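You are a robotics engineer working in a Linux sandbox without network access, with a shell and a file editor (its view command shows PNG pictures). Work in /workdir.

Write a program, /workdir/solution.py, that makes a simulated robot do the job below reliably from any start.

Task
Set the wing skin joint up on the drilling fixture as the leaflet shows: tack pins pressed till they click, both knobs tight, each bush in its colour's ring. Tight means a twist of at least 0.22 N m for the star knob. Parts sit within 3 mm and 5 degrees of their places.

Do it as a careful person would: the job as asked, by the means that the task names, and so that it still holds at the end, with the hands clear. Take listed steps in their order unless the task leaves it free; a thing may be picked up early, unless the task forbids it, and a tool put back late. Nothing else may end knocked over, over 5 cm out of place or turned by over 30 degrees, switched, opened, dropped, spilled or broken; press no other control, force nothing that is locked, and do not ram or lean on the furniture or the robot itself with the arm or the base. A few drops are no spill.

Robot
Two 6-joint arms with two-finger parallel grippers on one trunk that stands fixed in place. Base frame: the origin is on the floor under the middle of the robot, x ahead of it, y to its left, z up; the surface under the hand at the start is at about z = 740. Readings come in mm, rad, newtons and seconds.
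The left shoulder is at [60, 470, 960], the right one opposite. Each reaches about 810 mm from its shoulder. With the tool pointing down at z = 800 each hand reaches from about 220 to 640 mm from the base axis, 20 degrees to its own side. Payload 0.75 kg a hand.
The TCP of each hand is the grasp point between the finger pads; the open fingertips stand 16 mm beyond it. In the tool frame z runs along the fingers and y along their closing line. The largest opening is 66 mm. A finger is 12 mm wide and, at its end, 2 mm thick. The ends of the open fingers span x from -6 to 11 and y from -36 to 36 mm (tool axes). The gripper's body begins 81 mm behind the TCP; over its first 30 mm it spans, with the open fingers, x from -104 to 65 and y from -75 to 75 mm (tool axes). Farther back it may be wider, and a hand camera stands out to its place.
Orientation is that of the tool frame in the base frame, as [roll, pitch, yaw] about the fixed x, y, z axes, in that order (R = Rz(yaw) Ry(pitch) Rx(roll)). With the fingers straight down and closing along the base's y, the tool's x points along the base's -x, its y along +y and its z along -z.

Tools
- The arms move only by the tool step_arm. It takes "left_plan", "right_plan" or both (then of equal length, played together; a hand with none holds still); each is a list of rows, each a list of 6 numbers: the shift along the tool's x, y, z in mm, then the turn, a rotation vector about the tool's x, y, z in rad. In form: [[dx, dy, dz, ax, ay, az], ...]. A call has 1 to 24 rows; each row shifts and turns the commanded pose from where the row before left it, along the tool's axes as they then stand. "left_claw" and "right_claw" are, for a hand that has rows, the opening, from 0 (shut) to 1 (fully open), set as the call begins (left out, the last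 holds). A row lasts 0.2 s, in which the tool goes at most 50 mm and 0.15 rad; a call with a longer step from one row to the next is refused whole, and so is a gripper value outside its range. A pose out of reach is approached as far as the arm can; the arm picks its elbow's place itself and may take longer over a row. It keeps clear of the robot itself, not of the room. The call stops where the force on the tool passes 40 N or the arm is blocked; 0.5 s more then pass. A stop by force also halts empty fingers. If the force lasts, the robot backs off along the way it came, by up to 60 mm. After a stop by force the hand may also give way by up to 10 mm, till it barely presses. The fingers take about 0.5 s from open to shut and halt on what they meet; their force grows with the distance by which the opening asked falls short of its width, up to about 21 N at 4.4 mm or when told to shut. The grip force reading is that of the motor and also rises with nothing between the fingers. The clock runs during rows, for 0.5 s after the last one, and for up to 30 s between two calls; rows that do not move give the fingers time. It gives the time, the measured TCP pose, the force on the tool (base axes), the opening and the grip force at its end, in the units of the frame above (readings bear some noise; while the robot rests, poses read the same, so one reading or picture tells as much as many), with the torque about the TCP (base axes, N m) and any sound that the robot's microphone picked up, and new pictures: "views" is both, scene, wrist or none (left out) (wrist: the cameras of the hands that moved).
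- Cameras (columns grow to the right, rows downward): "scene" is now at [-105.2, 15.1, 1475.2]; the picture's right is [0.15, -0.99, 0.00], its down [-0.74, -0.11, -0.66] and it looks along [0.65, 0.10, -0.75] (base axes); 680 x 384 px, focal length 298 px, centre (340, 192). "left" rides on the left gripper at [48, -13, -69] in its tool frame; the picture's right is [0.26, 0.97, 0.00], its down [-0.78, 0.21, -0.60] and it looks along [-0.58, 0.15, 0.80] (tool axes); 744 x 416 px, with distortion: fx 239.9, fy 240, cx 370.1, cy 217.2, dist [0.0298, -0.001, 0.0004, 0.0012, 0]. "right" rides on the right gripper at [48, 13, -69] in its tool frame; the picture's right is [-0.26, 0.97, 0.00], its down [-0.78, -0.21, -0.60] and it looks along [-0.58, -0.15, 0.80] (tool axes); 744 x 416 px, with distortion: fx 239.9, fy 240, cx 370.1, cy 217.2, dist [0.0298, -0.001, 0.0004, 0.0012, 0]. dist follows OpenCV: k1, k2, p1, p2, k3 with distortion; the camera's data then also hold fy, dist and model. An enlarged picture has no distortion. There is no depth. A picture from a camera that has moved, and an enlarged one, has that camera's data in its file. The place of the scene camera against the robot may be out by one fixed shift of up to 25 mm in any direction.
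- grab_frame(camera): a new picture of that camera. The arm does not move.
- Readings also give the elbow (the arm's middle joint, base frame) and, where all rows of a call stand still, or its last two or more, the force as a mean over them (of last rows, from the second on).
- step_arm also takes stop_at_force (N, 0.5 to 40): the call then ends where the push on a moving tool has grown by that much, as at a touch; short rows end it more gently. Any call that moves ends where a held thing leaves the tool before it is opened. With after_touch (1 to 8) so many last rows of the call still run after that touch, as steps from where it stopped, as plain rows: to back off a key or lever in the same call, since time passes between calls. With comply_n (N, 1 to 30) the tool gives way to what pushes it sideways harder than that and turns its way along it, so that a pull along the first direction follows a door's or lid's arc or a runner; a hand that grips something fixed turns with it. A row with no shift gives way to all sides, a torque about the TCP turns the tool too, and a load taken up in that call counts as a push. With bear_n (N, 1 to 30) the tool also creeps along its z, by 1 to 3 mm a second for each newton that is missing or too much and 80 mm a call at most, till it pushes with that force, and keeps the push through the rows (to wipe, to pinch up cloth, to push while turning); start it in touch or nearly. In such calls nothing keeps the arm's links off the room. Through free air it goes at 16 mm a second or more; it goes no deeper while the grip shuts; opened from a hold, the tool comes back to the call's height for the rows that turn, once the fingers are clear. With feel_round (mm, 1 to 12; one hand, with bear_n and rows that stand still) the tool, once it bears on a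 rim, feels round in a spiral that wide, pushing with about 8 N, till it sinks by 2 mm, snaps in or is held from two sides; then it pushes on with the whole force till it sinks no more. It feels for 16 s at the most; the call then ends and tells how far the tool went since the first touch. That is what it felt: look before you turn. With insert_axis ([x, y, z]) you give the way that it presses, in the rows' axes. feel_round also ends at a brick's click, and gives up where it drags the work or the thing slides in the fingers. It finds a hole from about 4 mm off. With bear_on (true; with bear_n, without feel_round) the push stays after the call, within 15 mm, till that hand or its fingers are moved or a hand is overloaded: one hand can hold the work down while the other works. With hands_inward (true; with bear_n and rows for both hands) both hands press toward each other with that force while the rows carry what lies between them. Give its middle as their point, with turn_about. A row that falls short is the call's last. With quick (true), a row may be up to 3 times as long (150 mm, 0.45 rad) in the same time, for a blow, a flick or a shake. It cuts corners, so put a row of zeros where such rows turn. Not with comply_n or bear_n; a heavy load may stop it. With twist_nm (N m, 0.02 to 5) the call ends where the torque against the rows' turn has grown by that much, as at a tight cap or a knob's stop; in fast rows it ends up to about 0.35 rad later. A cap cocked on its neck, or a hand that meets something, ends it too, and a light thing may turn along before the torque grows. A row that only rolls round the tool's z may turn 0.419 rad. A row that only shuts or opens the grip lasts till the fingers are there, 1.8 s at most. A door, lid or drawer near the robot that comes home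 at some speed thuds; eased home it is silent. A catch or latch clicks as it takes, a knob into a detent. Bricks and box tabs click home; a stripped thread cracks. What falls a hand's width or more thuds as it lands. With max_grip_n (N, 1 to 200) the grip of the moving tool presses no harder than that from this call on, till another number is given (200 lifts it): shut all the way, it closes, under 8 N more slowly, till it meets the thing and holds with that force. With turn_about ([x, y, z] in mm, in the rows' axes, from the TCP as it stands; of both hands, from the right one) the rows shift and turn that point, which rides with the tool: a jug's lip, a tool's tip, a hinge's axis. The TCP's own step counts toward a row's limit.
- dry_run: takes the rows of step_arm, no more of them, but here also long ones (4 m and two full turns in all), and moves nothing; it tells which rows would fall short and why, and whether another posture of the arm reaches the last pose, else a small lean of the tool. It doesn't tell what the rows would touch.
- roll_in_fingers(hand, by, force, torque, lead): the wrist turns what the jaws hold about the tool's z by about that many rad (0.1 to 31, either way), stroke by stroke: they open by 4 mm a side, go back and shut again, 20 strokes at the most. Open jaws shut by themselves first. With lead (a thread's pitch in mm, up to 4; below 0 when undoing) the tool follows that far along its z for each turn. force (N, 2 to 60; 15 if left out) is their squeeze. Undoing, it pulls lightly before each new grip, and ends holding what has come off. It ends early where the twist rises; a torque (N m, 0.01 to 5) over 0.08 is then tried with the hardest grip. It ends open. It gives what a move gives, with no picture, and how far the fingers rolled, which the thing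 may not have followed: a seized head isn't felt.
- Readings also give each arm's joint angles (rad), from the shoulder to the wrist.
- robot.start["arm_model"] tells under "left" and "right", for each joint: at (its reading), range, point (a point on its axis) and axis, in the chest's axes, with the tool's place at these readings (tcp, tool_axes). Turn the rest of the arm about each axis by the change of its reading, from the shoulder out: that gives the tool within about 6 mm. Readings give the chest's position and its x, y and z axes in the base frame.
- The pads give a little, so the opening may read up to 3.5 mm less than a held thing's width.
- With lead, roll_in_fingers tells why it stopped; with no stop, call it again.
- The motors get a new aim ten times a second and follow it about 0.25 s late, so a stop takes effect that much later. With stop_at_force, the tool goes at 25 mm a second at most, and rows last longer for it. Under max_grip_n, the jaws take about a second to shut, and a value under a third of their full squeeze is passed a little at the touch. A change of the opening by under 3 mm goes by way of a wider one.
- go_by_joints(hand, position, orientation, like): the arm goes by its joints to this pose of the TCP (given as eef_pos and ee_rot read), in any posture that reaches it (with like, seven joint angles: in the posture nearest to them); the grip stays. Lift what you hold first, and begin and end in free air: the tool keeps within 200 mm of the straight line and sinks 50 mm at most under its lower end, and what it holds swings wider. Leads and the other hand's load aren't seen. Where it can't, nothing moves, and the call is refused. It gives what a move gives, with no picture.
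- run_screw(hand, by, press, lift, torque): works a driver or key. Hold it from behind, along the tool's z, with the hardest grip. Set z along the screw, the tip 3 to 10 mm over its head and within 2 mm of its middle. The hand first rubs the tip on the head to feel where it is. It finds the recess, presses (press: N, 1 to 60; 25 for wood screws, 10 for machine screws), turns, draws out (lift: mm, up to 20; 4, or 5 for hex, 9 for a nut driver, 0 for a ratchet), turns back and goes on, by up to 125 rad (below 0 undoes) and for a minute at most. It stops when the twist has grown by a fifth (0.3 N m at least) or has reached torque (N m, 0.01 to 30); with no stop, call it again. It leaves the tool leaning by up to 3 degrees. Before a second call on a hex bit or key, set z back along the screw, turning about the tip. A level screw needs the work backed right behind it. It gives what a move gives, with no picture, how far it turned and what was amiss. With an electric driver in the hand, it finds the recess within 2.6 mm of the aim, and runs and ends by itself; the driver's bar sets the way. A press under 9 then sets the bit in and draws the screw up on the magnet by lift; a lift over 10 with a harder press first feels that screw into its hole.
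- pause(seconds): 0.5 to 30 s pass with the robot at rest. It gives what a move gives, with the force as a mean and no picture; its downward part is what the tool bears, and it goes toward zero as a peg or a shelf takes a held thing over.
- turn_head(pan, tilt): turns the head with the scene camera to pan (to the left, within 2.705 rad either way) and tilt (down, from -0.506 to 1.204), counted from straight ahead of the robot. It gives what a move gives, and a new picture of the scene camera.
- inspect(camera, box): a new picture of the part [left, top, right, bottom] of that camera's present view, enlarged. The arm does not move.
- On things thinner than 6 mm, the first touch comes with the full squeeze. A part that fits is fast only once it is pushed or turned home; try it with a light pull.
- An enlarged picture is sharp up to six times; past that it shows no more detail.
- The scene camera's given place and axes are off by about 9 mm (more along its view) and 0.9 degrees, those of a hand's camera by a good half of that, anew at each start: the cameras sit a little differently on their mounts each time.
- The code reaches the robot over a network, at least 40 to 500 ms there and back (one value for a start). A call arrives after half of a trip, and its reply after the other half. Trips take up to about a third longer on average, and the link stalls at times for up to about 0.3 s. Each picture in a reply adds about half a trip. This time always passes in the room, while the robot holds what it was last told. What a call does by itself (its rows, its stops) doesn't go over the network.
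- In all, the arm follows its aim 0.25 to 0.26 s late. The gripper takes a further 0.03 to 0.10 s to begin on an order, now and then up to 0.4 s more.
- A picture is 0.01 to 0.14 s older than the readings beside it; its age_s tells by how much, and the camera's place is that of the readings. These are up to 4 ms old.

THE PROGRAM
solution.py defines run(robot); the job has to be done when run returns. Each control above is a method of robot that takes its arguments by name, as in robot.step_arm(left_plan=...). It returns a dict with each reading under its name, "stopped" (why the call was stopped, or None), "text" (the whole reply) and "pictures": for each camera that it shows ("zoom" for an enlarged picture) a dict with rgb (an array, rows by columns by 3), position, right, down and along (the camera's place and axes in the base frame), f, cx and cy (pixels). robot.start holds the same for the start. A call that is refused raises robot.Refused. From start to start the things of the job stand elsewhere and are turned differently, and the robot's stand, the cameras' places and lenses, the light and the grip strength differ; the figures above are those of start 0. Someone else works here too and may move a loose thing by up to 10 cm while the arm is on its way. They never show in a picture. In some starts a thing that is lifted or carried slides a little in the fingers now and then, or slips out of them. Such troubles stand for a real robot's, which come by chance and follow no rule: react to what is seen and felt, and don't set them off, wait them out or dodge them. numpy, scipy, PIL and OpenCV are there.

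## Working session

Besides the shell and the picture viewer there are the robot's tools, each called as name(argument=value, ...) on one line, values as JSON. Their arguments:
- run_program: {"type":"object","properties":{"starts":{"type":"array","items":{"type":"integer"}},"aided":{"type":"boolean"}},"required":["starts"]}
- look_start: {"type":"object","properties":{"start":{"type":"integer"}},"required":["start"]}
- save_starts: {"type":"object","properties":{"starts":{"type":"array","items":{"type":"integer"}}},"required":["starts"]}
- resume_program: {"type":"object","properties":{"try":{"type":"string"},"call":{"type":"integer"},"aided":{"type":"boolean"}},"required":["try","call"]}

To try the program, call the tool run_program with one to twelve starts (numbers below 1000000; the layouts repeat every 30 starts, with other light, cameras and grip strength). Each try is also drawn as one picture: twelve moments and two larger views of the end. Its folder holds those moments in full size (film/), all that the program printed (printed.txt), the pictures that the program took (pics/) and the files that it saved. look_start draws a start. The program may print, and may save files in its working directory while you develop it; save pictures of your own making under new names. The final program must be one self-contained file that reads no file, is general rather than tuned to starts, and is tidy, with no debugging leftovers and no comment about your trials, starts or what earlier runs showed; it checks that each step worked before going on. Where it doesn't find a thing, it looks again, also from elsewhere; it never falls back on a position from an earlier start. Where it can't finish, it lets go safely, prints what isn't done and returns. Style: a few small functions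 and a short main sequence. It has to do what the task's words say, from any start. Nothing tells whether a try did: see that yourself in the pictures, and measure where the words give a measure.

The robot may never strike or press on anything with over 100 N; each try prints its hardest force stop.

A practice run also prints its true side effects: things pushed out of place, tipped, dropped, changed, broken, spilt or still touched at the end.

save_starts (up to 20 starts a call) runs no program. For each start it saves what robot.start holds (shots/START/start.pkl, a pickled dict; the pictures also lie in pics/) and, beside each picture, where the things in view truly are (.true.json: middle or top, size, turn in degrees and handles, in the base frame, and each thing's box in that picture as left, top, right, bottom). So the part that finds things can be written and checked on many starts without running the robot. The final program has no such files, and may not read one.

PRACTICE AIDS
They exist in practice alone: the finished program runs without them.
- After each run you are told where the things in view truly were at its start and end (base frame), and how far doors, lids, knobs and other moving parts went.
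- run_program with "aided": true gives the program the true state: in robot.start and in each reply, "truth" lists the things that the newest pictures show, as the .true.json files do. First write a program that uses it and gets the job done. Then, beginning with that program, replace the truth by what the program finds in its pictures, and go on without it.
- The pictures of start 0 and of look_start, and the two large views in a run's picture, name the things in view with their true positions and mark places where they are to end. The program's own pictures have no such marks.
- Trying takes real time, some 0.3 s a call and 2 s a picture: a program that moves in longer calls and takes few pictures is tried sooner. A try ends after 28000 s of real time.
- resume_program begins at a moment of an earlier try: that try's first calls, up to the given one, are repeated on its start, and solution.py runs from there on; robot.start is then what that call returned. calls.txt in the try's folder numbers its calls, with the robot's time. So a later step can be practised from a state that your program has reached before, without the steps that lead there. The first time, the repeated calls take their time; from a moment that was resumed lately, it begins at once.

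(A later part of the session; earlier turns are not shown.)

```bash
cd /workdir && cat src/a_base.py src/b_solid.py src/b_parts.py
```

```text
"""Sets the wing skin joint up on the drilling fixture.

Every part has a solid model whose edges are fitted to the pictures. The fits tell where the
parts lie, how they sit in the fingers and where the hands truly are. Units: mm, rad, N.
"""
import contextlib
import functools
import itertools
import operator

import cv2
import numpy as np
from scipy.ndimage import gaussian_filter1d, maximum_filter1d
from scipy.spatial import ConvexHull
from scipy.spatial.transform import Rotation

cv2.setNumThreads(1)
norm, inv, leading = np.linalg.norm, np.linalg.inv, operator.itemgetter(0)
UP = np.array([0., 0., 1.])
TABLE = 740.
BENCH = np.array([230., 630.])


class Trouble(Exception):
    """A step did not work."""


# ---------------------------------------------------------------- poses

def turn(vector):
    return cv2.Rodrigues(np.array(vector, float))[0]


def turn_of(matrix):
    return Rotation.from_matrix(matrix).as_rotvec()


def pose(place=(0, 0, 0), axes=np.eye(3)):
    out = np.eye(4)
    out[:3, :3], out[:3, 3] = axes, place
    return out


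def flat(x, y, z, yaw=0.):
    return pose((x, y, z), turn(UP * yaw))


def rolled(angle, pivot=(0, 0, 0)):
    """A turn about the line along x through a pivot."""
    return pose(pivot, turn((angle, 0, 0))) @ pose(np.negative(pivot))


def spins(count):
    return [flat(0, 0, 0, 2 * np.pi * k / count) for k in range(count)]


def apply(frame, points):
    return np.asarray(points) @ frame[:3, :3].T + frame[:3, 3]


def shifted(frame, by):
    return pose(frame[:3, 3] + by, frame[:3, :3])


def nudged(frame, twist):
    """The frame shifted and turned about its own origin, along the base's axes."""
    return pose(frame[:3, 3] + twist[:3], turn(twist[3:]) @ frame[:3, :3])


def gap(start, end):
    """The twist that nudges one frame onto another."""
    return np.r_[end[:3, 3] - start[:3, 3], turn_of(end[:3, :3] @ start[:3, :3].T)]


def yaw_of(frame):
    return np.arctan2(frame[1, 0], frame[0, 0])


def unit(vectors):
    return vectors / (norm(vectors, axis=-1, keepdims=True) + 1e-12)


# ---------------------------------------------------------------- solid models

COLOURS = dict(wood=(215, 170, 125), plate=(76, 83, 96), steel=(144, 141, 137), alu=(168, 166, 168),
               green=(144, 167, 86), red=(157, 46, 33), brown=(145, 94, 66), blue=(71, 100, 192),
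               yellow=(250, 212, 59), white=(255, 253, 250), brass=(165, 120, 36), copper=(165, 75, 28),
               black=(55, 55, 57), grey=(100, 102, 106), hole=(50, 35, 28), paper=(215, 212, 198))


class Hull:
    """A convex solid."""

    def __init__(self, points, colour, edges=True):
        self.points = np.array(points, float)
        self.colour, self.has_edges = colour, edges
        hull = ConvexHull(self.points)
        self.planes = np.unique(hull.equations.round(6), axis=0)
        self.middle = self.points.mean(0)
        self.reach = norm(self.points - self.middle, axis=1).max()
        self.lines = [self.points[list(set(hull.simplices[i]) & set(hull.simplices[j]))]
                      for i in range(len(hull.simplices)) for j in hull.neighbors[i]
                      if i < j and hull.equations[i, :3] @ hull.equations[j, :3] < .9]

    def edges(self, eye, step):
        return [along_line(a, b, step) for a, b in self.lines]

    def hit(self, eye, rays):
        """Distance along each ray to the surface, and the normal there."""
        slope = rays @ self.planes[:, :3].T + 1e-12
        far = -(self.planes[:, :3] @ eye + self.planes[:, 3]) / slope
        entry = np.where(slope < 0, far, -np.inf)
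        near = entry.max(1)
        inside = (near <= np.where(slope > 0, far, np.inf).min(1)) & (near > 0)
        return np.where(inside, near, np.inf), self.planes[entry.argmax(1), :3]


class Rod:
    """An upright cylinder; with no height it is a painted ring or a hole's mouth."""

    def __init__(self, x, y, radius, low, high, colour, edges='tsb'):
        self.xy, self.radius, self.low, self.high = np.array([x, y], float), radius, low, high
        self.colour, self.has_edges, self.lines = colour, edges, []
        self.middle = np.r_[x, y, (low + high) / 2]
        self.reach = np.hypot(radius, (high - low) / 2)
        self.points = np.array([(x + radius * np.cos(a), y + radius * np.sin(a), z)
                                for a in np.arange(16) * np.pi / 8 for z in (low, high)])

    def edges(self, eye, step):
        angle = np.linspace(0, 2 * np.pi, int(np.clip(8 * self.radius / step, 10, 60)), endpoint=False)
        out = np.c_[np.cos(angle), np.sin(angle), 0 * angle]
        found = [(np.r_[self.xy, z] + self.radius * out, np.cross(UP, out))
                 for z, key in ((self.high, 't'), (self.low, 'b')) if key in self.has_edges]
        dx, dy = eye[:2] - self.xy
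        if 's' in self.has_edges and np.hypot(dx, dy) > 1.2 * self.radius:
            for side in (-1, 1):
                a = np.arctan2(dy, dx) + side * np.arccos(self.radius / np.hypot(dx, dy))
                xy = self.xy + self.radius * np.array([np.cos(a), np.sin(a)])
                found.append(along_line(np.r_[xy, self.low], np.r_[xy, self.high], step * .7))
        return found

    def hit(self, eye, rays):
        off = eye[:2] - self.xy
        a, b = (rays[:, :2] ** 2).sum(1) + 1e-12, rays[:, :2] @ off
        square = b * b - a * (off @ off - self.radius ** 2)
        root = np.sqrt(np.abs(square))
        caps = np.sort((np.array([self.low, self.high]) - eye[2]) / (rays[:, 2:] + 1e-12), axis=1)
        wall = (-b - root) / a
        near = np.maximum(wall, caps[:, 0])
        inside = (square > 0) & (near <= np.minimum((root - b) / a, caps[:, 1])) & (near > 0)
        radial = np.c_[(off + rays[:, :2] * wall[:, None]) / self.radius, 0 * a]
        normal = np.where((wall > caps[:, 0])[:, None], radial, -np.sign(rays[:, 2:]) * UP)
        return np.where(inside, near, np.inf), normal


def along_line(a, b, step):
    count = int(norm(b - a) / step + .4)
    share = (np.arange(count)[:, None] + .5) / max(count, 1)
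    return a + share * (b - a), np.tile(unit(b - a), (count, 1))


def box(x, y, length, width, low, high, colour, edges=True):
    corners = itertools.product((x - length / 2, x + length / 2), (y - width / 2, y + width / 2), (low, high))
    return Hull(list(corners), colour, edges)


def disc(x, y, radius, z, colour='hole', layer=2):
    return Rod(x, y, radius, z - .05, z + .02 * layer, colour, 't')


class Body:
    """A rigid thing made of solids. Its frame is given in its parent's, if it has one."""
    lodged = False

    def __init__(self, kind, frame=np.eye(4), parent=None):
        self.kind, self.local, self.parent = kind, frame, parent
        self.handle, self.width = GRIPS.get(kind, (None, None))

    @property
    def solids(self):
        return MODELS.get(self.kind, [])

    @property
    def frame(self):
        return self.parent.frame @ self.local if self.parent else self.local

    @frame.setter
    def frame(self, value):
        self.local = inv(self.parent.frame) @ value if self.parent else value

    @property
    def place(self):
        return self.frame[:3, 3]

    @property
    def middle(self):
        return apply(self.frame, outline_of(self.kind).mean(0))

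    @property
    def upright(self):
        return self.frame[2, 2] > (.985 if self.kind in LONG else .85)

    @property
    def askew(self):
        return self.kind in LONG and (self.lodged or not self.upright)

    def attach(self, parent):
        frame, self.parent = self.frame, parent
        self.frame = frame

    def rides_on(self, other):
        return self is other or bool(self.parent and self.parent.rides_on(other))

    def girth(self, grasp):
        """How wide it is between the jaws of a hand at a frame in its own."""
        _, across, along = np.abs(grasp[:3, 1])
        if self.kind in LONG:
            thickness = np.ptp(self.solids[0].points[:, 2])
            return thickness if along > .7 else self.width * across + thickness * along
        return np.ptp(outline_of(self.kind)[:, 2]) if along > .9 else self.width / np.sqrt(1 - along ** 2)

    def outline(self, step=12):
        return apply(self.frame, outline_of(self.kind, step))


@functools.lru_cache(None)
def outline_of(kind, step=12):
    """Points all along the edges of a model."""
    return np.concatenate([solid.points for solid in MODELS[kind]]
                          + [along_line(a, b, step)[0] for solid in MODELS[kind] for a, b in solid.lines])


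def height_of(kind):
    return outline_of(kind)[:, 2].max()
SIDES = (-1, 1)
CORNERS = list(itertools.product(SIDES, SIDES))
RINGS = [(-50, 16, 'yellow'), (50, -16, 'yellow'), (50, 16, 'blue'), (-50, -16, 'blue'),
         (0, 16, 'white'), (0, -16, 'white')]
LONG = dict(board=85, skin=100, stringer=155, jig=155)
BUSHES = ('blue', 'yellow', 'white')
GRIPS = dict(board=((0, 0, 10), 50), skin=((0, 12, 13), 4), stringer=((0, 0, 13), 4), jig=((0, 0, 8.5), 58),
             pin=((0, 0, 40), 12.8), spacer=((0, 0, 13), 22), knob=((0, 0, 20.5), 37),
             **{colour: ((0, 0, 38), 20) for colour in BUSHES})
BLOCK_HOLES = list(itertools.product((-92, -46, 0, 46, 92), (-25, 25)))


def fixture_model():
    solids = [Hull([(x * (185 - a), y * (85 - b), z) for x, y in CORNERS for a, b in ((0, 10), (10, 0), (3, 3))
                    for z in (0, 11.8)], 'plate')]
    for x in SIDES:
        solids += [box(100 * x, 0, 30, 160, 11.8, 28, 'steel'), box(155 * x, 0, 40, 58, 11.8, 31.7, 'steel'),
                   Rod(155 * x, 0, 3.9, 31.7, 88, 'steel', 's')]
    for x, y in CORNERS:
        solids += [disc(100 * x, 21 * y, 3.2, 28), Rod(100 * x, 58 * y, 3, 28, 37.5, 'steel', 's'),
                   box(72.5 * x, 30 * y, 25, 8, 11.8, 22, 'steel'), Rod(166 * x, 66 * y, 5.3, 12, 16, 'steel', '')]
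    return solids


def knob_model():
    lobe = [(0, 0)] + [(side * a, r) for a, r in ((.07, 19.8), (.26, 17.2), (np.pi / 6, 14.6)) for side in SIDES]
    corners = [(r * np.cos(a), r * np.sin(a), z) for a, r in lobe for z in (11.4, 26)]
    return ([Hull(apply(flat(0, 0, 0, k * np.pi / 3), corners), 'black') for k in range(6)]
            + [Rod(0, 0, 10.8, 0, 11.4, 'steel', 'sb'), disc(0, 0, 4.5, 26), disc(0, 0, 3.4, 0)])


def finger_model(side):
    tip = itertools.product((-2.2, 7.9), (0, 1.37 * side), (16,))
    middle = itertools.product((-18.45, 16.85), (4.4 * side, 22.2 * side), (-30,))
    profile = (-18, -29), (18.5, -29), (26, -41), (-24, -55), (28, -50), (-22, -85), (19, -85)
    root = [(x, y * side, z) for x, z in profile for y in (2.5, 27)]
    return [Hull([*tip, *middle], 'black'), Hull(root, 'black', False)]


MODELS = {
    'fixture': fixture_model(),
    'board': [box(0, 0, 168.6, 49.3, 0, 15.2, 'brown')],
    'skin': [box(0, 0, 250, 74.8, 0, 3.6, 'alu'), box(0, 12, 160, 3.9, 3.6, 23.5, 'alu')]
            + [disc(100 * x, y, 3.4, 3.6) for x in SIDES for y in (20, -17)],
    'stringer': [box(0, 0, 344, 58.2, 0, 3.7, 'green'), box(0, 0, 250, 3.8, 3.7, 23.4, 'green')]
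                + [disc(100 * x, 21 * y, 3.4, 3.7) for x, y in CORNERS] + [disc(155 * x, 0, 4.4, 3.7) for x in SIDES],
    'jig': [box(0, 0, 150, 58, 0, 12, 'red'), box(0, 0, 344, 22, 0, 12, 'red')]
           + [disc(155 * x, 0, 4.4, z) for x in SIDES for z in (12, 0)]
           + [disc(x, y, 12.4, 12, colour, 1) for x, y, colour in RINGS]
           + [disc(x, y, 6.8, z) for x, y, _ in RINGS for z in (12, 0)],
    'block': [box(0, 0, 228, 92, 0, 32, 'grey')] + [disc(x, y, 7.1, 32) for x, y in BLOCK_HOLES],
    'pin': [Rod(0, 0, 6.35, 17.7, 51, 'copper'), Rod(0, 0, 3.1, 51, 59.5, 'steel', 'st'),
            Rod(0, 0, 2.8, 1, 18, 'steel', 'sb')],
    'spacer': [Rod(0, 0, 11, 0, 24, 'brass'), disc(0, 0, 4.4, 24), disc(0, 0, 4.4, 0)],
    'knob': knob_model(),
    'leaflet': [Hull([(x, y + z * .52, z) for x in (-213, 213) for y in (0, 4) for z in (low, low + 52)], 'paper')
                for low in range(0, 260, 52)],
    'palm': [box(0, 0, 50, 150, -115, -81, 'black', False), box(50, 0, 30, 56, -111, -62, 'black', False),
             box(-62, 0, 84, 50, -150, -81, 'black', False), box(0, 0, 64, 64, -230, -110, 'black', False)],
    'link': [box(0, 0, 76, 76, -30, 330, 'black', False)],
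    **{('finger', side): finger_model(side) for side in SIDES},
    **{colour: [Rod(0, 0, 10, 29, 42, colour), Rod(0, 0, 6, 0, 29, 'steel', 's'), disc(0, 0, 3.3, 42)]
       for colour in BUSHES},
}
```

```bash
cd /workdir && cat src/c_fit.py src/d_kin.py
```

```text
# ---------------------------------------------------------------- fitting models to pictures

def tone(rgb):
    """Colour coordinates in which brightness counts less than hue."""
    level = np.log(np.maximum(np.asarray(rgb, np.float32), 0) + 25)
    return level - .6 * level.mean(-1, keepdims=True)


class View:
    """A picture, taken by the camera that a body stands for."""

    def __init__(self, picture, camera):
        self.camera, self.f = camera, picture['f']
        self.centre = np.array([picture['cx'], picture['cy']]) - .5
        self.rgb = picture['rgb']
        self.smooth = cv2.GaussianBlur(self.rgb.astype(np.float32), (0, 0), .8)
        self.size = np.array(self.rgb.shape[1::-1])
        some = self.smooth[::8, ::8].reshape(-1, 3)
        wood = some[(norm(unit(some) - unit(np.array(COLOURS['wood'])), axis=1) < .06) & (some[:, 0] > 90)]
        self.gain = COLOURS['wood'] / np.median(wood, axis=0) if len(wood) > 150 else np.full(3, 1.15)

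    def masks(self):
        """For each of the COLOURS, the pixels that it explains about as well as any other, in light or shade."""
        seen = tone(self.smooth * self.gain)
        off = {name: np.minimum(*(norm(seen - tone(np.multiply(rgb, shade)), axis=2) for shade in (1, .62)))
               for name, rgb in COLOURS.items()}
        least = np.min(list(off.values()), axis=0)
        masks = {name: distance < np.minimum(least + .07, .4) for name, distance in off.items()}
        return {**masks, 'print': ~masks['wood']}

    def project(self, points):
        seen = apply(inv(self.camera.frame), points)
        return self.f * seen[..., :2] / np.maximum(seen[..., 2:], 1e-3) + self.centre

    def rays(self, pixels):
        pixels = np.atleast_2d(pixels)
        return unit(np.c_[(pixels - self.centre) / self.f, np.ones(len(pixels))] @ self.camera.frame[:3, :3].T)

    def on_level(self, pixels, z):
        rays = self.rays(pixels)
        return self.camera.place + rays * (z - self.camera.place[2]) / rays[:, 2:]

    def shows(self, pixels, margin=3):
        return ((pixels > margin) & (pixels < self.size - 1 - margin)).all(-1)

    def colours(self, pixels):
        grid = np.asarray(pixels, np.float32).reshape(len(pixels), -1, 2)
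        found = cv2.remap(self.smooth, grid[..., 0], grid[..., 1], cv2.INTER_CUBIC, borderMode=cv2.BORDER_REPLICATE)
        return found.reshape(pixels.shape[:-1] + (3,))

    def flow(self, points, motion):
        """Pixel motion of points, for each of their motions (points x motions x 3)."""
        axes = self.camera.frame[:3, :3]
        seen, motion = ((points - self.camera.place) @ axes)[:, None], motion @ axes
        return self.f / seen[..., 2:] * (motion[..., :2] - seen[..., :2] / seen[..., 2:] * motion[..., 2:])


def cast(eye, rays, bodies):
    """Depth, expected colour and body index of what each ray meets first."""
    depth = np.where(rays[:, 2] < -.05, (TABLE - 6 - eye[2]) / np.minimum(rays[:, 2], -.05), 1e4)
    colour, owner = np.tile(np.array(COLOURS['wood'], float), (len(rays), 1)), np.full(len(rays), -1)
    for index, body in enumerate(bodies):
        frame = body.frame
        start, ways = apply(inv(frame), eye), rays @ frame[:3, :3]
        for solid in body.solids:
            to = solid.middle - start
            near = np.flatnonzero(to @ to - np.maximum(ways @ to, 0) ** 2 <= solid.reach ** 2)
            if len(near):
                far, normal = solid.hit(start, ways[near])
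                first = far < depth[near]
                shade = .6 + .4 * (normal[first] @ frame[2, :3])
                near = near[first]
                depth[near], owner[near] = far[first], index
                colour[near] = shade[:, None] * COLOURS[solid.colour]
    return depth, colour, owner


class Edges:
    """Points on the visible edges of some bodies in a view, with the colour step expected across each."""

    def __init__(self, view, bodies, scene, spacing=7):
        self.view, eye, parts = view, view.camera.place, [(np.zeros((0, 3)), np.zeros((0, 3)), np.zeros(0, int))]
        for index, body in enumerate(bodies):
            frame = body.frame
            start = apply(inv(frame), eye)
            for solid in body.solids:
                if solid.has_edges:
                    step = max(spacing * norm(solid.middle - start) / view.f, .5)
                    parts += [(apply(frame, p), t @ frame[:3, :3].T, np.full(len(p), index))
                              for p, t in solid.edges(start, step)]
        points, tangents, owner = map(np.concatenate, zip(*parts))
        keep = view.shows(view.project(points), 5) & ((points - eye) @ view.camera.frame[:3, 2] > 15)
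        points, tangents, owner = points[keep], tangents[keep], owner[keep]
        pixels = view.project(points)
        way = view.flow(points, tangents[:, None])[:, 0]
        normal = unit(way) @ np.array([[0., 1], [-1, 0]])
        depth, colour, _ = cast(eye, view.rays(np.r_[pixels, pixels + 1.5 * normal, pixels - 1.5 * normal]), scene)
        colour = colour.reshape(3, -1, 3)
        step, far = colour[1] - colour[2], norm(points - eye, axis=1)
        keep = (depth[:len(far)] > far - .6) & (norm(step, axis=1) > 14) & (norm(way, axis=1) > .15 * view.f / far)
        self.points, self.pixels, self.normal, self.step = points[keep], pixels[keep], normal[keep], unit(step[keep])
        self.tangents, self.owner = tangents[keep], np.array(bodies + [None])[owner[keep]]

    def strength(self, reach):
        """How well the picture shows the expected step, at each whole offset along the normals."""
        if not len(self.pixels):
            return np.zeros((0, 2 * reach + 1))
        line = self.pixels[:, None] + np.arange(-reach - 1, reach + 2)[:, None] * self.normal[:, None]
        side = 2 * self.normal[:, None, ::-1] * (1, -1)
        left, right = self.view.colours(line + side), self.view.colours(line - side)
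        mean = (left + right + self.view.colours(line)) / 3
        slope = (mean[:, 2:] - mean[:, :-2]) / 2
        size = norm(slope, axis=2)
        fitting = np.maximum((slope * self.step[:, None]).sum(2), .35 * size)
        crossing = norm(left - right, axis=2)[:, 1:-1] / 4
        return fitting * size ** 2 / (size ** 2 + 3 * crossing ** 2 + 1e-6) * self.view.shows(line[:, 1:-1], 1)


def peaks(strength):
    """Edge quality from 0 to 1 at the strength's local maxima, and their offsets between pixels."""
    before, after = np.roll(strength, 1, 1), np.roll(strength, -1, 1)
    top = (strength >= before) & (strength > after) & (strength > 2)
    top[:, [0, -1]] = False
    fine = np.clip((after - before) / (2 * (2 * strength - before - after) + 1e-6), -.5, .5)
    return top * strength ** 2 / (strength ** 2 + 36), fine + np.arange(strength.shape[1]) - strength.shape[1] // 2


def search(quality, slopes, start, weight, random):
    """The parameters that put most points on edges: a cross-entropy search within the prior."""
    reach, rows = quality.shape[1] // 2, np.arange(len(quality))
    mean, spread = np.zeros(len(start)), np.eye(len(start)) * 1.1
    for _ in range(14):
        trials = mean + random.standard_normal((300, len(start))) @ spread.T
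        trials[0], trials[1] = mean, 0
        moves = trials @ slopes.T
        blur = np.clip(.3 * np.sqrt(moves.var(0).mean()), 1, 8)
        field = gaussian_filter1d(maximum_filter1d(quality, 2 * int(blur) + 1), blur * .7, mode='constant')
        score = field[rows, np.clip(np.rint(moves).astype(int) + reach, 0, 2 * reach)] @ weight
        order = np.argsort(.5 * ((trials + start) ** 2).sum(1) - score)
        best = trials[order[:30]]
        spread = np.linalg.cholesky(.75 * np.atleast_2d(np.cov((best - mean).T)) + .25 * spread @ spread.T
                                    + 1e-9 * np.eye(len(start)))
        mean = best[:12].mean(0)
    return mean


def loose(shift, tilt, axes=np.eye(3), pivot=(0, 0, 0)):
    """A prior: twists of one standard deviation, as columns. Tilts are in degrees, about a pivot off the origin."""
    sigma = np.r_[np.broadcast_to(shift, 3), np.radians(np.broadcast_to(tilt, 3))]
    twists = np.kron(np.eye(2), axes) * sigma
    twists[:3] += np.cross(pivot, twists[3:].T).T
    return twists[:, sigma > 0]


class Fit:
    """Moves the free bodies, within their priors, till the bodies' edges lie on those of the views."""

    def __init__(self, views, bodies, scene, free, rounds=2, seed=0):
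        self.views, self.bodies, self.scene, self.free = views, bodies, scene, free
        self.first = {body: body.local for body in free}
        ends = np.cumsum([0] + [prior.shape[1] for prior in free.values()])
        self.span = {body: slice(a, b) for body, a, b in zip(free, ends, ends[1:])}
        self.x, self.info = np.zeros(ends[-1]), np.eye(ends[-1])
        random = np.random.default_rng(seed)
        self.move(random.standard_normal(len(self.x)) * .8 * bool(seed))
        for scale in (1, .35, .2)[:rounds]:
            edges, slopes, weight = self.linearise(9)
            if len(slopes) >= 8:
                reach = int(np.clip(3 * scale * np.percentile(norm(slopes, axis=1), 80), 6, 110))
                quality = peaks(np.concatenate([e.strength(reach) for e in edges]))[0]
                self.move(scale * search(quality, slopes * scale, self.x * scale, weight * .5, random))
        for width in (2.2, 1.2):
            self.refine(width)
        self.merit = self.support(bodies[0]) + self.support() - self.x @ self.x / 400

    def linearise(self, spacing):
        edges = [Edges(view, self.bodies, self.scene, spacing) for view in self.views]
        slopes = []
        for e in edges:
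            motion = np.zeros((len(e.points), len(self.x), 3))
            for body, prior in self.free.items():
                share = np.array([owner.rides_on(body) for owner in e.owner], float) - e.view.camera.rides_on(body)
                arm = (e.points - body.place)[:, None]
                motion[:, self.span[body]] = share[:, None, None] * (prior[:3].T + np.cross(prior[3:].T, arm))
            slopes.append((e.view.flow(e.points, motion) * e.normal[:, None]).sum(2))
        self.owner = np.concatenate([e.owner for e in edges])
        group = np.array([self.bodies.index(o) * len(edges) + i for i, e in enumerate(edges) for o in e.owner], int)
        coarse = np.concatenate([.3 * e.view.f / norm(e.points - e.view.camera.place, axis=1) for e in edges])
        weight = np.minimum(1, np.sqrt(120 / np.maximum(np.bincount(group), 1)))[group]
        return edges, np.concatenate(slopes), weight / np.maximum(coarse, 1) ** 2

    def move(self, by):
        self.x = self.x + by
        for body in sorted(self.free, key=lambda b: -sum(b.rides_on(other) for other in self.free)):
            body.frame = nudged(body.frame, self.free[body] @ by[self.span[body]])

    def refine(self, width):
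        self.edges, slopes, weight = self.linearise(6)
        quality, offset = peaks(np.concatenate([e.strength(7) for e in self.edges]))
        by, rows = np.zeros(len(self.x)), np.arange(len(slopes))
        for _ in range(8):
            miss = offset - (slopes @ by)[:, None]
            trust = quality * np.exp(-.5 * (miss / width) ** 2)
            pick = trust.argmax(1)
            pull = slopes.T * (trust[rows, pick] * weight)
            self.info = pull @ slopes + np.eye(len(by))
            by = np.linalg.solve(self.info, pull @ offset[rows, pick] - self.x)
        self.miss = miss[rows, pick]
        self.found = (np.abs(self.miss) < 1.6) & (quality[rows, pick] > .2)
        self.move(by)

    def support(self, body=None):
        """The share of edge points that the pictures bear out. A long part's long edges fit anywhere along it."""
        mine = np.array([body is None or owner is body for owner in self.owner], bool)
        share = self.found[mine].sum() / max(mine.sum(), 1)
        if body and body.kind in LONG:
            mine &= np.abs(np.concatenate([e.tangents for e in self.edges]) @ body.frame[:3, 0]) < .7
            share = min(share, (self.found[mine].sum() + 3) / (mine.sum() + 3) + .15)
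        return share

    def spread(self, body):
        """The covariance that is left of the body's twist."""
        part = self.span[body]
        return self.free[body] @ inv(self.info)[part, part] @ self.free[body].T

    def undo(self):
        for body, frame in self.first.items():
            body.local = frame

    def again(self, seed, free=(), margin=.04, start=None):
        """This fit, unless one with other priors, or another start for the first body, is better by a margin."""
        last = {body: body.local for body in self.free}
        self.undo()
        if start is not None:
            self.bodies[0].local = start
        other = Fit(self.views, self.bodies, self.scene, {**self.free, **dict(free)}, seed=seed)
        if other.merit > self.merit + margin:
            return other
        for body, frame in last.items():
            body.local = frame
        return self


def camera_frame(picture):
    axes = Rotation.from_matrix(np.c_[picture['right'], picture['down'], picture['along']]).as_matrix()
    return pose(picture['position'], axes)


# ---------------------------------------------------------------- kinematics

UPPER, ELBOW_BEND, FOREARM, HAND = 305.85, .1961, 300., 199.75
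LOWEST, HIGHEST = np.array([-3., -1.75, .1, -2.9, .12, -2.95]), np.array([3., 1.225, 3., 2.9, 2.1, 2.95])


def about(axis, angle):
    c, s = np.cos(angle), np.sin(angle)
    return np.array([[c, 0, s], [0, 1, 0], [-s, 0, c]] if axis == 'y' else [[c, -s, 0], [s, c, 0], [0, 0, 1]])


def links(shoulder, q):
    """The frames of the six joints, and the tool's."""
    frames, frame = [], pose(shoulder)
    offsets = (0 * UP, 0 * UP, UPPER * about('y', ELBOW_BEND)[:, 2], 0 * UP, FOREARM * UP, 0 * UP)
    for axis, angle, offset in zip('zyyzyz', q, offsets):
        frame = frame @ pose(offset, about(axis, angle))
        frames.append(frame)
    return frames + [frame @ pose(HAND * UP)]


def jacobian(shoulder, q):
    *frames, tool = links(shoulder, q)
    axes = np.array([frame[:3, column] for frame, column in zip(frames, (2, 1, 1, 2, 1, 2))])
    return np.c_[np.cross(axes, [tool[:3, 3] - frame[:3, 3] for frame in frames]), axes].T


def joints_for(shoulder, tool):
    """The joint angles for a tool frame, elbow up, and the distance from the shoulder to the wrist."""
    x, y, z = wrist = tool[:3, 3] - HAND * tool[:3, 2] - shoulder
    stretch = norm(wrist)
    inner = np.arccos(np.clip((UPPER ** 2 + stretch ** 2 - FOREARM ** 2) / (2 * UPPER * stretch), -1, 1))
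    outer = np.arccos(np.clip((stretch ** 2 - UPPER ** 2 - FOREARM ** 2) / (2 * UPPER * FOREARM), -1, 1))
    q = [np.arctan2(y, x), np.arctan2(np.hypot(x, y), z) - inner - ELBOW_BEND, outer + ELBOW_BEND]
    r = (about('z', q[0]) @ about('y', q[1] + q[2])).T @ tool[:3, :3]
    q += [np.arctan2(r[1, 2], r[0, 2]), np.arccos(np.clip(r[2, 2], -1, 1)), np.arctan2(r[2, 1], -r[2, 0])]
    return np.array(q), stretch


def hand_axes(heading, lean):
    """Fingers down, leaning forward along the heading, with the camera on their near side."""
    return about('z', heading) @ about('y', np.pi - lean)
```

```bash
cd /workdir && cat src/f_survey.py src/e_arm.py
```

```text
# ---------------------------------------------------------------- finding things

MAP_CORNER, MAP_SIZE = np.array([100., -820.]), np.array([900, 1640])
TURNS = dict(fixture=2, block=2, board=2, stringer=2, jig=2, skin=1, leaflet=1, knob=6)
TUMBLES = dict(spacer=[np.pi / 2], pin=[np.pi / 2], knob=[np.pi / 2, .92, np.pi],
               **{colour: [1.48, np.pi] for colour in BUSHES})
WANTED = dict(fixture=1, jig=1, stringer=1, board=1, skin=2, block=1, leaflet=1,
              pin=4, knob=2, spacer=2, blue=2, yellow=2, white=2)


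def paint(image, points, value):
    """Fills the outline of some points, given as columns and rows."""
    cv2.fillConvexPoly(image, cv2.convexHull(np.rint(np.clip(points, -3e3, 3e3) * 8).astype(np.int32)), value, shift=3)


def pieces(body):
    """The corners of a body's solids. A long part that is not level is cut into short lengths."""
    if body.kind not in LONG or body.frame[2, 2] > .998:
        return [apply(body.frame, solid.points) for solid in body.solids]
    return [apply(body.frame, np.clip(solid.points, (x, -99, -99), (x + 20, 99, 99)))
            for solid in body.solids for x in np.arange(solid.points[:, 0].min(), solid.points[:, 0].max(), 20)]


class Relief:
    """The heights of some bodies, seen from above."""

    def __init__(self, bodies, middle=(550, 0), reach=900, cell=4.):
        self.corner, self.cell, self.widened = np.array(middle[:2]) - reach, cell, {}
        self.heights = np.full((int(2 * reach / cell),) * 2, TABLE, np.float32)
        for corners in sorted(itertools.chain(*map(pieces, bodies)), key=lambda corners: corners[:, 2].max()):
            paint(self.heights, (corners[:, :2] - self.corner) / cell, corners[:, 2].max())

    def clearance(self, points, margin):
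        """How high the points are, at the least, above all that is within a margin of them."""
        if margin not in self.widened:
            size = 2 * round(margin / self.cell) + 1
            self.widened[margin] = cv2.dilate(self.heights, cv2.getStructuringElement(cv2.MORPH_ELLIPSE, (size, size)))
        at = np.clip(np.rint((points[..., :2] - self.corner) / self.cell), 0, len(self.heights) - 1).astype(int)
        return (points[..., 2] - self.widened[margin][at[..., 1], at[..., 0]]).min(-1)


def evidence(view, body, scene):
    """The share of the body's visible pixels that look more like it than like what is behind it."""
    corners = view.project(apply(body.frame, np.concatenate([solid.points for solid in body.solids])))
    low, high = np.maximum(corners.min(0), 0), np.minimum(corners.max(0), view.size - 1)
    if (high - low < 2).any():
        return 0., 0
    pixels = np.stack(np.meshgrid(*np.linspace(low, high, 30).T), -1).reshape(-1, 2)
    others = [other for other in scene if other is not body]
    _, with_it, owner = cast(view.camera.place, view.rays(pixels), [body] + others)
    pixels, with_it = pixels[owner == 0], with_it[owner == 0]
    without = cast(view.camera.place, view.rays(pixels), others)[1]
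    telling = norm(tone(with_it) - tone(without), axis=1) > .15
    seen = tone(view.gain * view.colours(pixels)) if len(pixels) else with_it
    like, unlike = norm(seen - tone(with_it), axis=1), norm(seen - tone(without), axis=1)
    return ((like < unlike) & (like < .4))[telling].sum() / max(telling.sum(), 1), telling.sum()


def painted(view, scene):
    """For each of the COLOURS, the pixels in line with a known solid that has it."""
    covered = {name: np.zeros(view.size[::-1], np.uint8) for name in COLOURS}
    for body in scene:
        for solid in body.solids:
            corners = apply(body.frame, solid.points)
            if ((corners - view.camera.place) @ view.camera.frame[:3, 2] > 5).all():
                paint(covered[solid.colour], view.project(corners), 1)
    return covered


def unexplained(view, scene, colour):
    """The pixels of a colour that no known thing accounts for."""
    mask = view.masks[colour] | view.masks['grey'] & (colour == 'black')
    for name, area in painted(view, scene).items():
        anything = name in (colour, 'paper', 'black') or colour == 'print'
        mask = mask & ~((cv2.dilate(area, np.ones((3, 3))) > 0) & (view.masks[name] | anything))
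    return mask.astype(np.float32)


def colour_map(views, scene, colour, heights, cell):
    """From above: where something unknown of a colour may reach through the given heights."""
    xs, ys = (corner + np.arange(0, size, cell) for corner, size in zip(MAP_CORNER, MAP_SIZE))
    points = np.stack(np.broadcast_arrays(xs[None], ys[:, None], TABLE + np.reshape(heights, (-1, 1, 1))), -1)
    found = np.zeros(points.shape[1:3], np.float32)
    for view in views:
        mask = unexplained(view, scene, colour)
        layers = [cv2.remap(mask, layer[..., 0], layer[..., 1], cv2.INTER_LINEAR)
                  for layer in view.project(points).astype(np.float32)]
        found = np.maximum(found, np.min(layers, axis=0))
    return found


def stencil(shape, frame, cell):
    """A filter that answers to the colour of the shape's first solid, with none of it around."""
    reach = int(max(norm(apply(frame, solid.points)[:, :2], axis=1).max() for solid in shape) / cell) + 5
    inside, whole = np.zeros((2, 2 * reach + 1, 2 * reach + 1), np.float32)
    for solid in sorted(shape, key=lambda solid: apply(frame, solid.points)[:, 2].max()):
        corners = apply(frame, solid.points)[:, :2] / cell + reach
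        paint(inside, corners, float(solid.colour == shape[0].colour))
        paint(whole, corners, 1)
    around = cv2.dilate(whole, np.ones((9, 9))) - cv2.dilate(whole, np.ones((3, 3)))
    return inside / inside.sum() - .6 * around / around.sum()


def guesses(kind, views, scene, region):
    """The frames on the bench where a thing of this kind is most likely to stand."""
    shape = [box(0, 20, 426, 40, -1, 0, 'print')] if kind == 'leaflet' else MODELS[kind]
    main = shape[0]
    cell = 4 if main.reach > 50 else 2
    seen = colour_map(views, scene, main.colour, np.percentile(main.points[:, 2], (0, 100)), cell)
    yaws = np.arange(0, 2 * np.pi / TURNS[kind], .1 if cell > 2 else .26) if kind in TURNS else [0.]
    if kind == 'leaflet':
        yaws = -np.pi / 2 + np.arange(-.5, .5, .03)
    scores = np.array([cv2.filter2D(seen, -1, stencil(shape, flat(0, 0, 0, yaw), cell),
                                    borderType=cv2.BORDER_CONSTANT) for yaw in yaws])
    best, frames = np.ascontiguousarray(scores.max(0)), []
    places = MAP_CORNER + cell * np.stack(np.indices(best.shape)[::-1], -1)
    best[((places < region[0]) | (places > region[1])).any(-1)] = 0
    while len(frames) < (14 if kind in TUMBLES else 3) and best.max() > .15:
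        at = np.unravel_index(best.argmax(), best.shape)
        frames.append(flat(*places[at], TABLE, yaws[scores[:, at[0], at[1]].argmax()]))
        best[norm(places - places[at], axis=-1) < max(14, main.reach / 4)] = 0
    return frames


def patches(kind, views, scene, region):
    """Places in line with the largest unexplained patches of a small part's colour, each with its camera's place."""
    found = []
    for view in views:
        highlight = np.ones((int(3 * view.f / (view.camera.place[2] - TABLE)) * 2 + 1,) * 2)
        mask = cv2.morphologyEx(unexplained(view, scene, MODELS[kind][0].colour), cv2.MORPH_CLOSE, highlight)
        mask = cv2.morphologyEx(mask, cv2.MORPH_OPEN, np.ones((3, 3)))
        _, _, stats, pixels = cv2.connectedComponentsWithStats(mask.astype(np.uint8))
        for count, place in zip(stats[1:, -1], view.on_level(pixels, TABLE + 10)[1:]):
            area = count * (norm(place - view.camera.place) / view.f) ** 2
            if 40 < area < 2000 and ((place[:2] > region[0]) & (place[:2] < region[1])).all():
                found.append((area, place, view.camera.place))
    return [patch[1:] for patch in sorted(found, key=lambda patch: -patch[0])[:6]]


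def heart(kind):
    """The middle of what has a model's main colour."""
    return np.mean([solid.middle for solid in MODELS[kind] if solid.colour == MODELS[kind][0].colour], axis=0)


def postures(kind, tilt, count=12):
    """Frames of a small part tipped over by a tilt, in all headings, with its heart at the origin."""
    headings = np.arange(count) * 2 * np.pi / count if np.sin(tilt) > .5 else (0, .35, .7) if kind == 'knob' else (0,)
    return [pose(axes=about('z', heading) @ about('y', tilt) @ about('z', np.pi / 6)) @ pose(-heart(kind))
            for heading in headings]


def grounded(kind, frame, eye, relief):
    """The frames along a line of sight at which a thing rests on what is below it."""
    points = apply(frame, outline_of(kind))
    middle = points.mean(0)
    shifts = np.outer(np.arange(-20, 130), (eye - middle) / (eye - middle)[2])
    room = relief.clearance(middle + (points - middle) * (.7, .7, 1) + shifts[:, None], 0)
    return [shifted(frame, shift) for shift in shifts[(-.5 < room) & (room <= .5)]]


def patch_of(kind, view, scene):
    """For each pixel 1 if it speaks for an unknown part of a kind, -1 if against, and 0 if it cannot tell."""
    doubtful = np.any([view.masks[solid.colour] for solid in MODELS[kind]] + [painted(view, scene)['black']], axis=0)
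    return cv2.GaussianBlur(unexplained(view, scene, MODELS[kind][0].colour) - ~doubtful, (0, 0), 2)


def fillings(kind, guess, patches, relief):
    """For each roll of a long part, the frames near a guess in which it is at rest and best fills the views' patches."""
    random, eye = np.random.default_rng(0), next(iter(patches)).camera.place
    points = np.concatenate([random.permuted(np.linspace(solid.points.min(0), solid.points.max(0), 70), axis=0)
                             for solid in MODELS[kind][:2]])
    points, centre, sight = points - points.mean(0), points.mean(0), unit(eye - guess[:3, 3])
    rolls = np.arange(-4, 5) if kind == 'board' else np.arange(-8, 10)
    for roll, slope in itertools.product(rolls * np.pi / 9, (-.2, .2)):
        trials = random.normal((0, 0, 0, slope, yaw_of(guess)), (25, 25, 25, .15, .25), (300, 5))
        for _ in range(9):
            axes = Rotation.from_euler('xyz', np.c_[np.full(len(trials), roll), trials[:, 3:]]).as_matrix()
            places = guess[:3, 3] + trials[:, :3] @ [(1, 0, 0), (0, 1, 0), sight]
            cloud = points @ axes.transpose(0, 2, 1) + places[:, None]
            filled = np.mean([cv2.remap(patch, view.project(cloud).astype(np.float32), None, cv2.INTER_LINEAR)
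                              for view, patch in patches.items()], axis=(0, 2))
            room = relief.clearance(cloud[:, :, None], 0)
            scores = (np.maximum(filled, 0) * norm(np.cross(axes[:, :, 0], sight), axis=1) + np.minimum(filled, 0)
                      + np.clip(room, -20, 0).mean(1) / 8 - np.maximum(room.min(1) - 3, 0) / 80 - places[:, 2] / 1500)
            best = trials[np.argsort(-scores)[:20]]
            trials = random.multivariate_normal(best.mean(0), 1.5 * np.cov(best.T), 130)
        yield pose(places[scores.argmax()], axes[scores.argmax()]) @ pose(-centre)


def overlap(body, patches):
    """The share of the views' patches that a body takes in, less what it takes in of other colours."""
    return np.mean([(patch * painted(view, [body])[body.solids[0].colour]).sum() / (patch.clip(0).sum() + 2000)
                    for view, patch in patches.items()])


def adrift(body, eye):
    """The prior of a long part that lies askew and has been seen from one place only."""
    return np.c_[loose(2, (4.5, 2, 2), body.frame[:3, :3], body.middle - body.place),
                 np.r_[8 * unit(eye - body.middle), 0, 0, 0]]


def askew_frame(kind, guesses, views, scene, relief):
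    """The likeliest frame near some guesses of a long part that has come to rest in any roll and slope."""
    patches = {view: patch_of(kind, view, scene) for view in views}
    bodies = [Body(kind, frame) for guess in guesses for spin in spins(1 + (kind == 'skin'))
              for frame in fillings(kind, guess @ spin, patches, relief)]
    ranked = []
    for body in sorted(bodies, key=lambda body: -overlap(body, patches))[:24]:
        for scale in (2, 1):
            score = likeness(body, views, scene, adrift(body, views[0].camera.place) * scale)
        note(f'  askew {score:.2f} {overlap(body, patches):.2f} {body.middle.round()} {body.frame[:3, 2].round(2)} {body.frame[:3, 0].round(2)}')  #dev
        ranked.append((score * overlap(body, patches), body.frame))
    return max(ranked, key=leading)[1]


def resting(body, shift, turning):
    """The prior of a thing at rest: it is level if it stands on the bench, and elsewhere it may lean."""
    leans = not body.upright or abs(body.place[2] - TABLE) > 2
    return loose((shift, shift, leans * .8), (2 * leans, 2 * leans, turning * (body.kind in TURNS or not body.upright)),
                 pivot=body.middle - body.place)


def coverage(body, views, scene):
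    """How well, from 0 to 1, the colours in the views speak for a body."""
    share, count = np.transpose([evidence(view, body, scene) for view in views])
    return share @ count / (count.sum() + 10)


def likeness(body, views, scene, prior):
    """Fits a body to the views; tells from 0 to 1 how well they show it there."""
    views = [view for view in views if view.shows(view.project(body.place), -60)]
    if not views:
        return 0.
    fit = Fit(views, [body], scene + [body] * (body not in scene), {body: prior})
    return fit.support() * coverage(body, views, scene)


# ---------------------------------------------------------------- the arms

PINCH = np.array([2.8, 0., 11.])
WIDEST = 66.
STRETCH = 597.
LAG = np.array([-.006, -.009, 0, 0, -.003, 0])
REVERSAL = np.array([0, -.023, -.021, 0, .009, 0])
STIFFNESS = np.array([160, 165, 120, 45, 50, 7]) * 1e3
EASING = tuple(np.linspace(1, 0, 15) ** 2)


def between(start, end, share):
    return nudged(start, gap(start, end) * share)


class Arm:
    """An arm with soft joints. Its readings are off, and a Kalman filter learns by how much from its camera."""

    def __init__(self, cell, name, side):
        self.cell, self.name, self.side = cell, name, side
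        self.shoulder = np.array([60., 470. * side, 960.])
        self.home = pose((340, 500 * side, 1060), hand_axes(0, 0))
        self.hand, self.links = Body('palm'), [Body('link'), Body('link')]
        self.fingers = [Body(('finger', side), parent=self.hand) for side in SIDES]
        self.errors, self.doubt = np.zeros(21), np.eye(21)
        self.reading, self.command, self.rest, self.held = self.home, None, None, None
        self.goal, self.shunned = self.home, []
        self.read(cell.robot.start)
        self.lens = cell.robot.start['pictures'][name]
        self.camera = Body('camera', inv(self.reading) @ camera_frame(self.lens), self.hand)

    def joints(self, frame):
        return joints_for(self.shoulder, frame)[0]

    def effects(self, reading):
        """How far each of the errors moves the hand off a reading: of the joints, tool, base and a local rest."""
        return np.c_[jacobian(self.shoulder, self.joints(reading)) * (.02, .02, .025, .05, .04, .06),
                     loose(3, 1, reading[:3, :3]), loose((14, 14, 4), 0), loose(.7, .25)]

    def read(self, reply):
        axes = Rotation.from_euler('xyz', reply[self.name + '_ee_rot']).as_matrix()
        reading = pose(reply[self.name + '_eef_pos'], axes)
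        kept = np.r_[np.ones(15), np.full(6, np.exp(-norm(gap(self.reading, reading) * np.repeat((1, 200), 3)) / 200))]
        self.errors, self.doubt = kept * self.errors, np.outer(kept, kept) * self.doubt + np.diag(1 - kept ** 2)
        self.reading, self.width = reading, reply[self.name + '_grip_width']
        self.force = np.array(reply[self.name + '_ft_force'])  #dev
        self.angles = reply[self.name + '_joint angles']
        self.twisting = -axes[:, 2] @ reply[self.name + '_wrist_torque']
        self.hand.frame = nudged(reading, self.effects(reading) @ self.errors)
        for finger, side in zip(self.fingers, SIDES):
            finger.local = pose((0, side * self.width / 2, 0))
        frames = links(self.shoulder, self.joints(self.hand.frame))
        self.links[0].frame, self.links[1].frame = frames[1], frames[3]

    def prior(self):
        effects = self.effects(self.reading)
        return np.linalg.cholesky(effects @ self.doubt @ effects.T + np.diag(np.repeat((.2, .001), 3)) ** 2)

    def learn(self, fit):
        effects, before = self.effects(self.reading), fit.free[self.hand] @ fit.free[self.hand].T
        gain = self.doubt @ effects.T @ inv(before)
        self.errors = self.errors + gain @ gap(fit.first[self.hand], self.hand.frame)
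        self.doubt = self.doubt - gain @ (before - fit.spread(self.hand)) @ gain.T

    def reading_at(self, frame):
        reading = frame
        for _ in range(3):
            reading = nudged(frame, -self.effects(reading) @ self.errors)
        return reading

    def twist(self, reading, turns):
        return jacobian(self.shoulder, self.joints(reading)) @ turns

    def command_for(self, frame):
        reading = self.reading_at(frame)
        return nudged(reading, self.twist(reading, LAG))

    def way_to(self, body, goal):
        """The change of the reading that brings the hand, or what it holds, onto a frame."""
        return gap(self.reading, self.reading_at(goal @ inv(body.frame) @ self.hand.frame))

    def poised(self, upward):
        """The command under which friction just keeps the arm from sinking (0) or from rising (1)."""
        return nudged(self.reading, self.rest + upward * self.twist(self.reading, REVERSAL))

    def anchor(self):
        """Rows only shift the commanded pose; this sets it to a known one, under which the arm stays where it is."""
        self.rest = self.twist(self.reading, LAG)
        self.command = self.within_reach(self.poised(.2))
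        self.cell.call('go_by_joints', hand=self.name, position=self.command[:3, 3].tolist(), like=self.angles,
                       orientation=Rotation.from_matrix(self.command[:3, :3]).as_euler('xyz').tolist())

    def wrist(self, frame):
        return frame[:3, 3] - HAND * frame[:3, 2] - self.shoulder

    def within_reach(self, command):
        return shifted(command, self.wrist(command) * min(603 / norm(self.wrist(command)) - 1, 0))

    def headroom(self, frame, stretch):
        """How far the hand can go straight up from a frame till the arm is stretched so far."""
        x, y, z = self.wrist(self.reading_at(frame))
        return np.sqrt(max(stretch ** 2 - x * x - y * y, 0)) - z

    def row_to(self, frame):
        """The row that takes the command to a frame, rounded as the robot does."""
        step = inv(self.command) @ frame
        shift, angles = step[:3, 3].round(1), np.radians(np.degrees(turn_of(step[:3, :3])).round(2))
        self.command = self.command @ pose(shift, turn(angles))
        return [*shift.tolist(), *angles.tolist()]

    def send(self, commands, opening=None, **options):
        """Leads the commanded pose through some frames; tells why that stopped early, if it did."""
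        path = []
        for start, end in zip([self.command] + commands, commands):
            count = int(max(norm(gap(start, end)[:3]) / 45, norm(gap(start, end)[3:]) / .14)) + 1
            path += [between(start, end, (i + 1) / count) for i in range(count)]
        if opening is not None:
            options[self.name + '_claw'] = float(np.clip(opening / WIDEST, 0, 1))
        for row in range(0, len(path), 24):
            options[self.name + '_plan'] = [self.row_to(self.within_reach(frame)) for frame in path[row:row + 24]]
            reply = self.cell.call('step_arm', **options)
            if reply['stopped'] or 'bear_n' in options or 'out of reach' in reply['text']:
                self.anchor()
            if reply['stopped']:
                return reply['stopped']

    def move(self, commands, opening=None, **options):
        """As send, where nothing is expected in the way."""
        stopped = self.send(commands, opening, **options)
        if stopped:
            raise Trouble(f'the {self.name} arm stopped: {stopped}')

    def grip(self, opening):
        self.send([self.command] * 4, opening)

    def grips(self, part):
        width = part.girth(inv(part.frame) @ self.hand.frame)
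        slack = min(4.5, width / 2)
        return -slack < self.width - width < slack + 7 * part.askew

    def route(self, goal):
        """Frames that lead up, across above all that is in the way, and down to just above the goal."""
        relief = Relief([thing for thing in self.cell.things if thing is not self.held])
        carried = [self.hand, *self.fingers] + [self.held] * bool(self.held)
        points = apply(inv(self.hand.frame), np.concatenate([body.outline() for body in carried]))
        start, end = self.joints(self.hand.frame), self.joints(goal)
        count = int(max(norm(gap(self.hand.frame, goal)[:3]) / 28, np.abs(end - start).max() / .09)) + 3
        shares, routes = (1 - np.cos(np.linspace(0, np.pi, count))) / 2, []
        for bend in (0, .15, .3, .45):
            frames = [links(self.shoulder, start + (end - start) * share
                            + bend * np.sin(np.pi * share) * np.array([0, -1, 1.4, 0, 0, 0]))[-1] for share in shares]
            needed = np.array([f[2, 3] + max(45 - relief.clearance(apply(f, points), 20), 0) for f in frames])
            so_far, ahead = np.maximum.accumulate(needed), np.maximum.accumulate(needed[::-1])[::-1]
            ceiling = np.array([frame[2, 3] + self.headroom(frame, 580) for frame in frames])
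            heights = maximum_filter1d(np.minimum(ahead, np.maximum(so_far, ceiling)), 3)
            raised = [shifted(frame, UP * (z - frame[2, 3])) for frame, z in zip(frames, heights)]
            routes.append((heights.max() + 100 * bend, raised))
        return min(routes, key=leading)[1]

    def land(self, before, last, opening=None):
        """Comes down onto a commanded pose so that each joint's friction ends up on the same side every time."""
        sides = np.sign(self.joints(shifted(last, UP)) - self.joints(last))[[2, 2, 3, 2, 5]]
        back = np.r_[UP * 24, 0, 0, 0] + self.twist(last, np.r_[.018, sides * (-.012, .024, .012, -.012, .016)])
        self.move(before + [nudged(last, back * share) for share in (.6, 1)[:2 * (not before)] + EASING], opening)
        self.rest = gap(self.reading, self.command)

    def travel(self, goal, opening=None):
        self.goal = goal
        commands = [self.command_for(frame) for frame in self.route(goal)]
        up = [shifted(self.command, UP * z) for z in np.arange(8, commands[0][2, 3] - self.command[2, 3], 16)]
        self.land(up + commands[:1] + commands, self.command_for(goal), opening)

    def settle(self, body, goal, tolerance):
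        """Brings the hand, or what it holds, onto a frame."""
        half = LONG.get(body.kind, 0)
        slack = np.array([.006, .006, 0] if half else [.012, .012, .03])
        for tries in range(8):
            miss = gap(body.frame, goal)
            off = max(norm(miss[:2] + np.cross(miss[3:], goal[:3, 0] * half * side)[:2]) for side in SIDES)
            note(f'settle {body.kind} off {off:.2f} miss {miss[:3].round(1)} {(miss[3:] * 1e3).round()}')  #dev
            if off < tolerance * (1 + tries / 8) and -12 < miss[2] < 2.5 and norm(miss[3:5]) < .025:
                return
            miss[3:] -= np.clip(miss[3:], -slack, slack)
            miss *= 1 if tries == 0 else .7 if tries == 1 else .5
            self.land([], nudged(self.poised(0), self.way_to(body, nudged(body.frame, miss))))
        if norm(gap(body.frame, goal)[:2]) > 3 * tolerance + 1:
            raise Trouble(f'the {self.name} hand does not get to its place')

    def slide(self, height, lead=12, along=UP):
        """Straight up or down by a height, or till the soft arm is held back by the lead; tells what is left."""
        way = self.way_to(self.hand, shifted(self.hand.frame, along * height)) / abs(height)
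        start, level, sent, left = self.poised(height > 0), self.reading[2, 3], 0, abs(height)
        while left > 1.5 + (height > 0) * 3 and sent + left - abs(height) < lead - 2.5:
            step = min(lead - (sent + left - abs(height)), left)
            self.move([nudged(start, way * (sent + step * share)) for share in (.05, .25, .5, .7, .9, 1)])
            sent, left = sent + step, abs(height) - (self.reading[2, 3] - level) * np.sign(height)
        return left

    def feel(self, force, reach=4):
        """Presses straight down and feels round for a hole."""
        self.send([self.command] * 2, bear_n=force, feel_round=reach, insert_axis=(-self.hand.frame[2, :3]).tolist())

    def shake(self, way, upward):
        """Tugs to and fro along a way and across it under a steady upward force, to free what hangs on a ledge."""
        levers, start = jacobian(self.shoulder, self.joints(self.reading))[:3], self.poised(upward > 0)
        tugs = [side * 8 * turn(UP * angle) @ way for angle in (0, .9, -.9, 1.57, 0) for side in SIDES]
        commands = [nudged(start, self.twist(self.reading, (tug + UP * upward) @ levers / STIFFNESS))
                    for tug in [0] + tugs + [0]]
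        self.move([command for command in commands for _ in range(2)])

    def roll(self, angle, rows=23, **options):
        """Turns the hand about its own axis; tells why that stopped early, if it did."""
        return self.send([self.command @ flat(0, 0, 0, angle * (k + 1) / rows) for k in range(rows)], **options)
```

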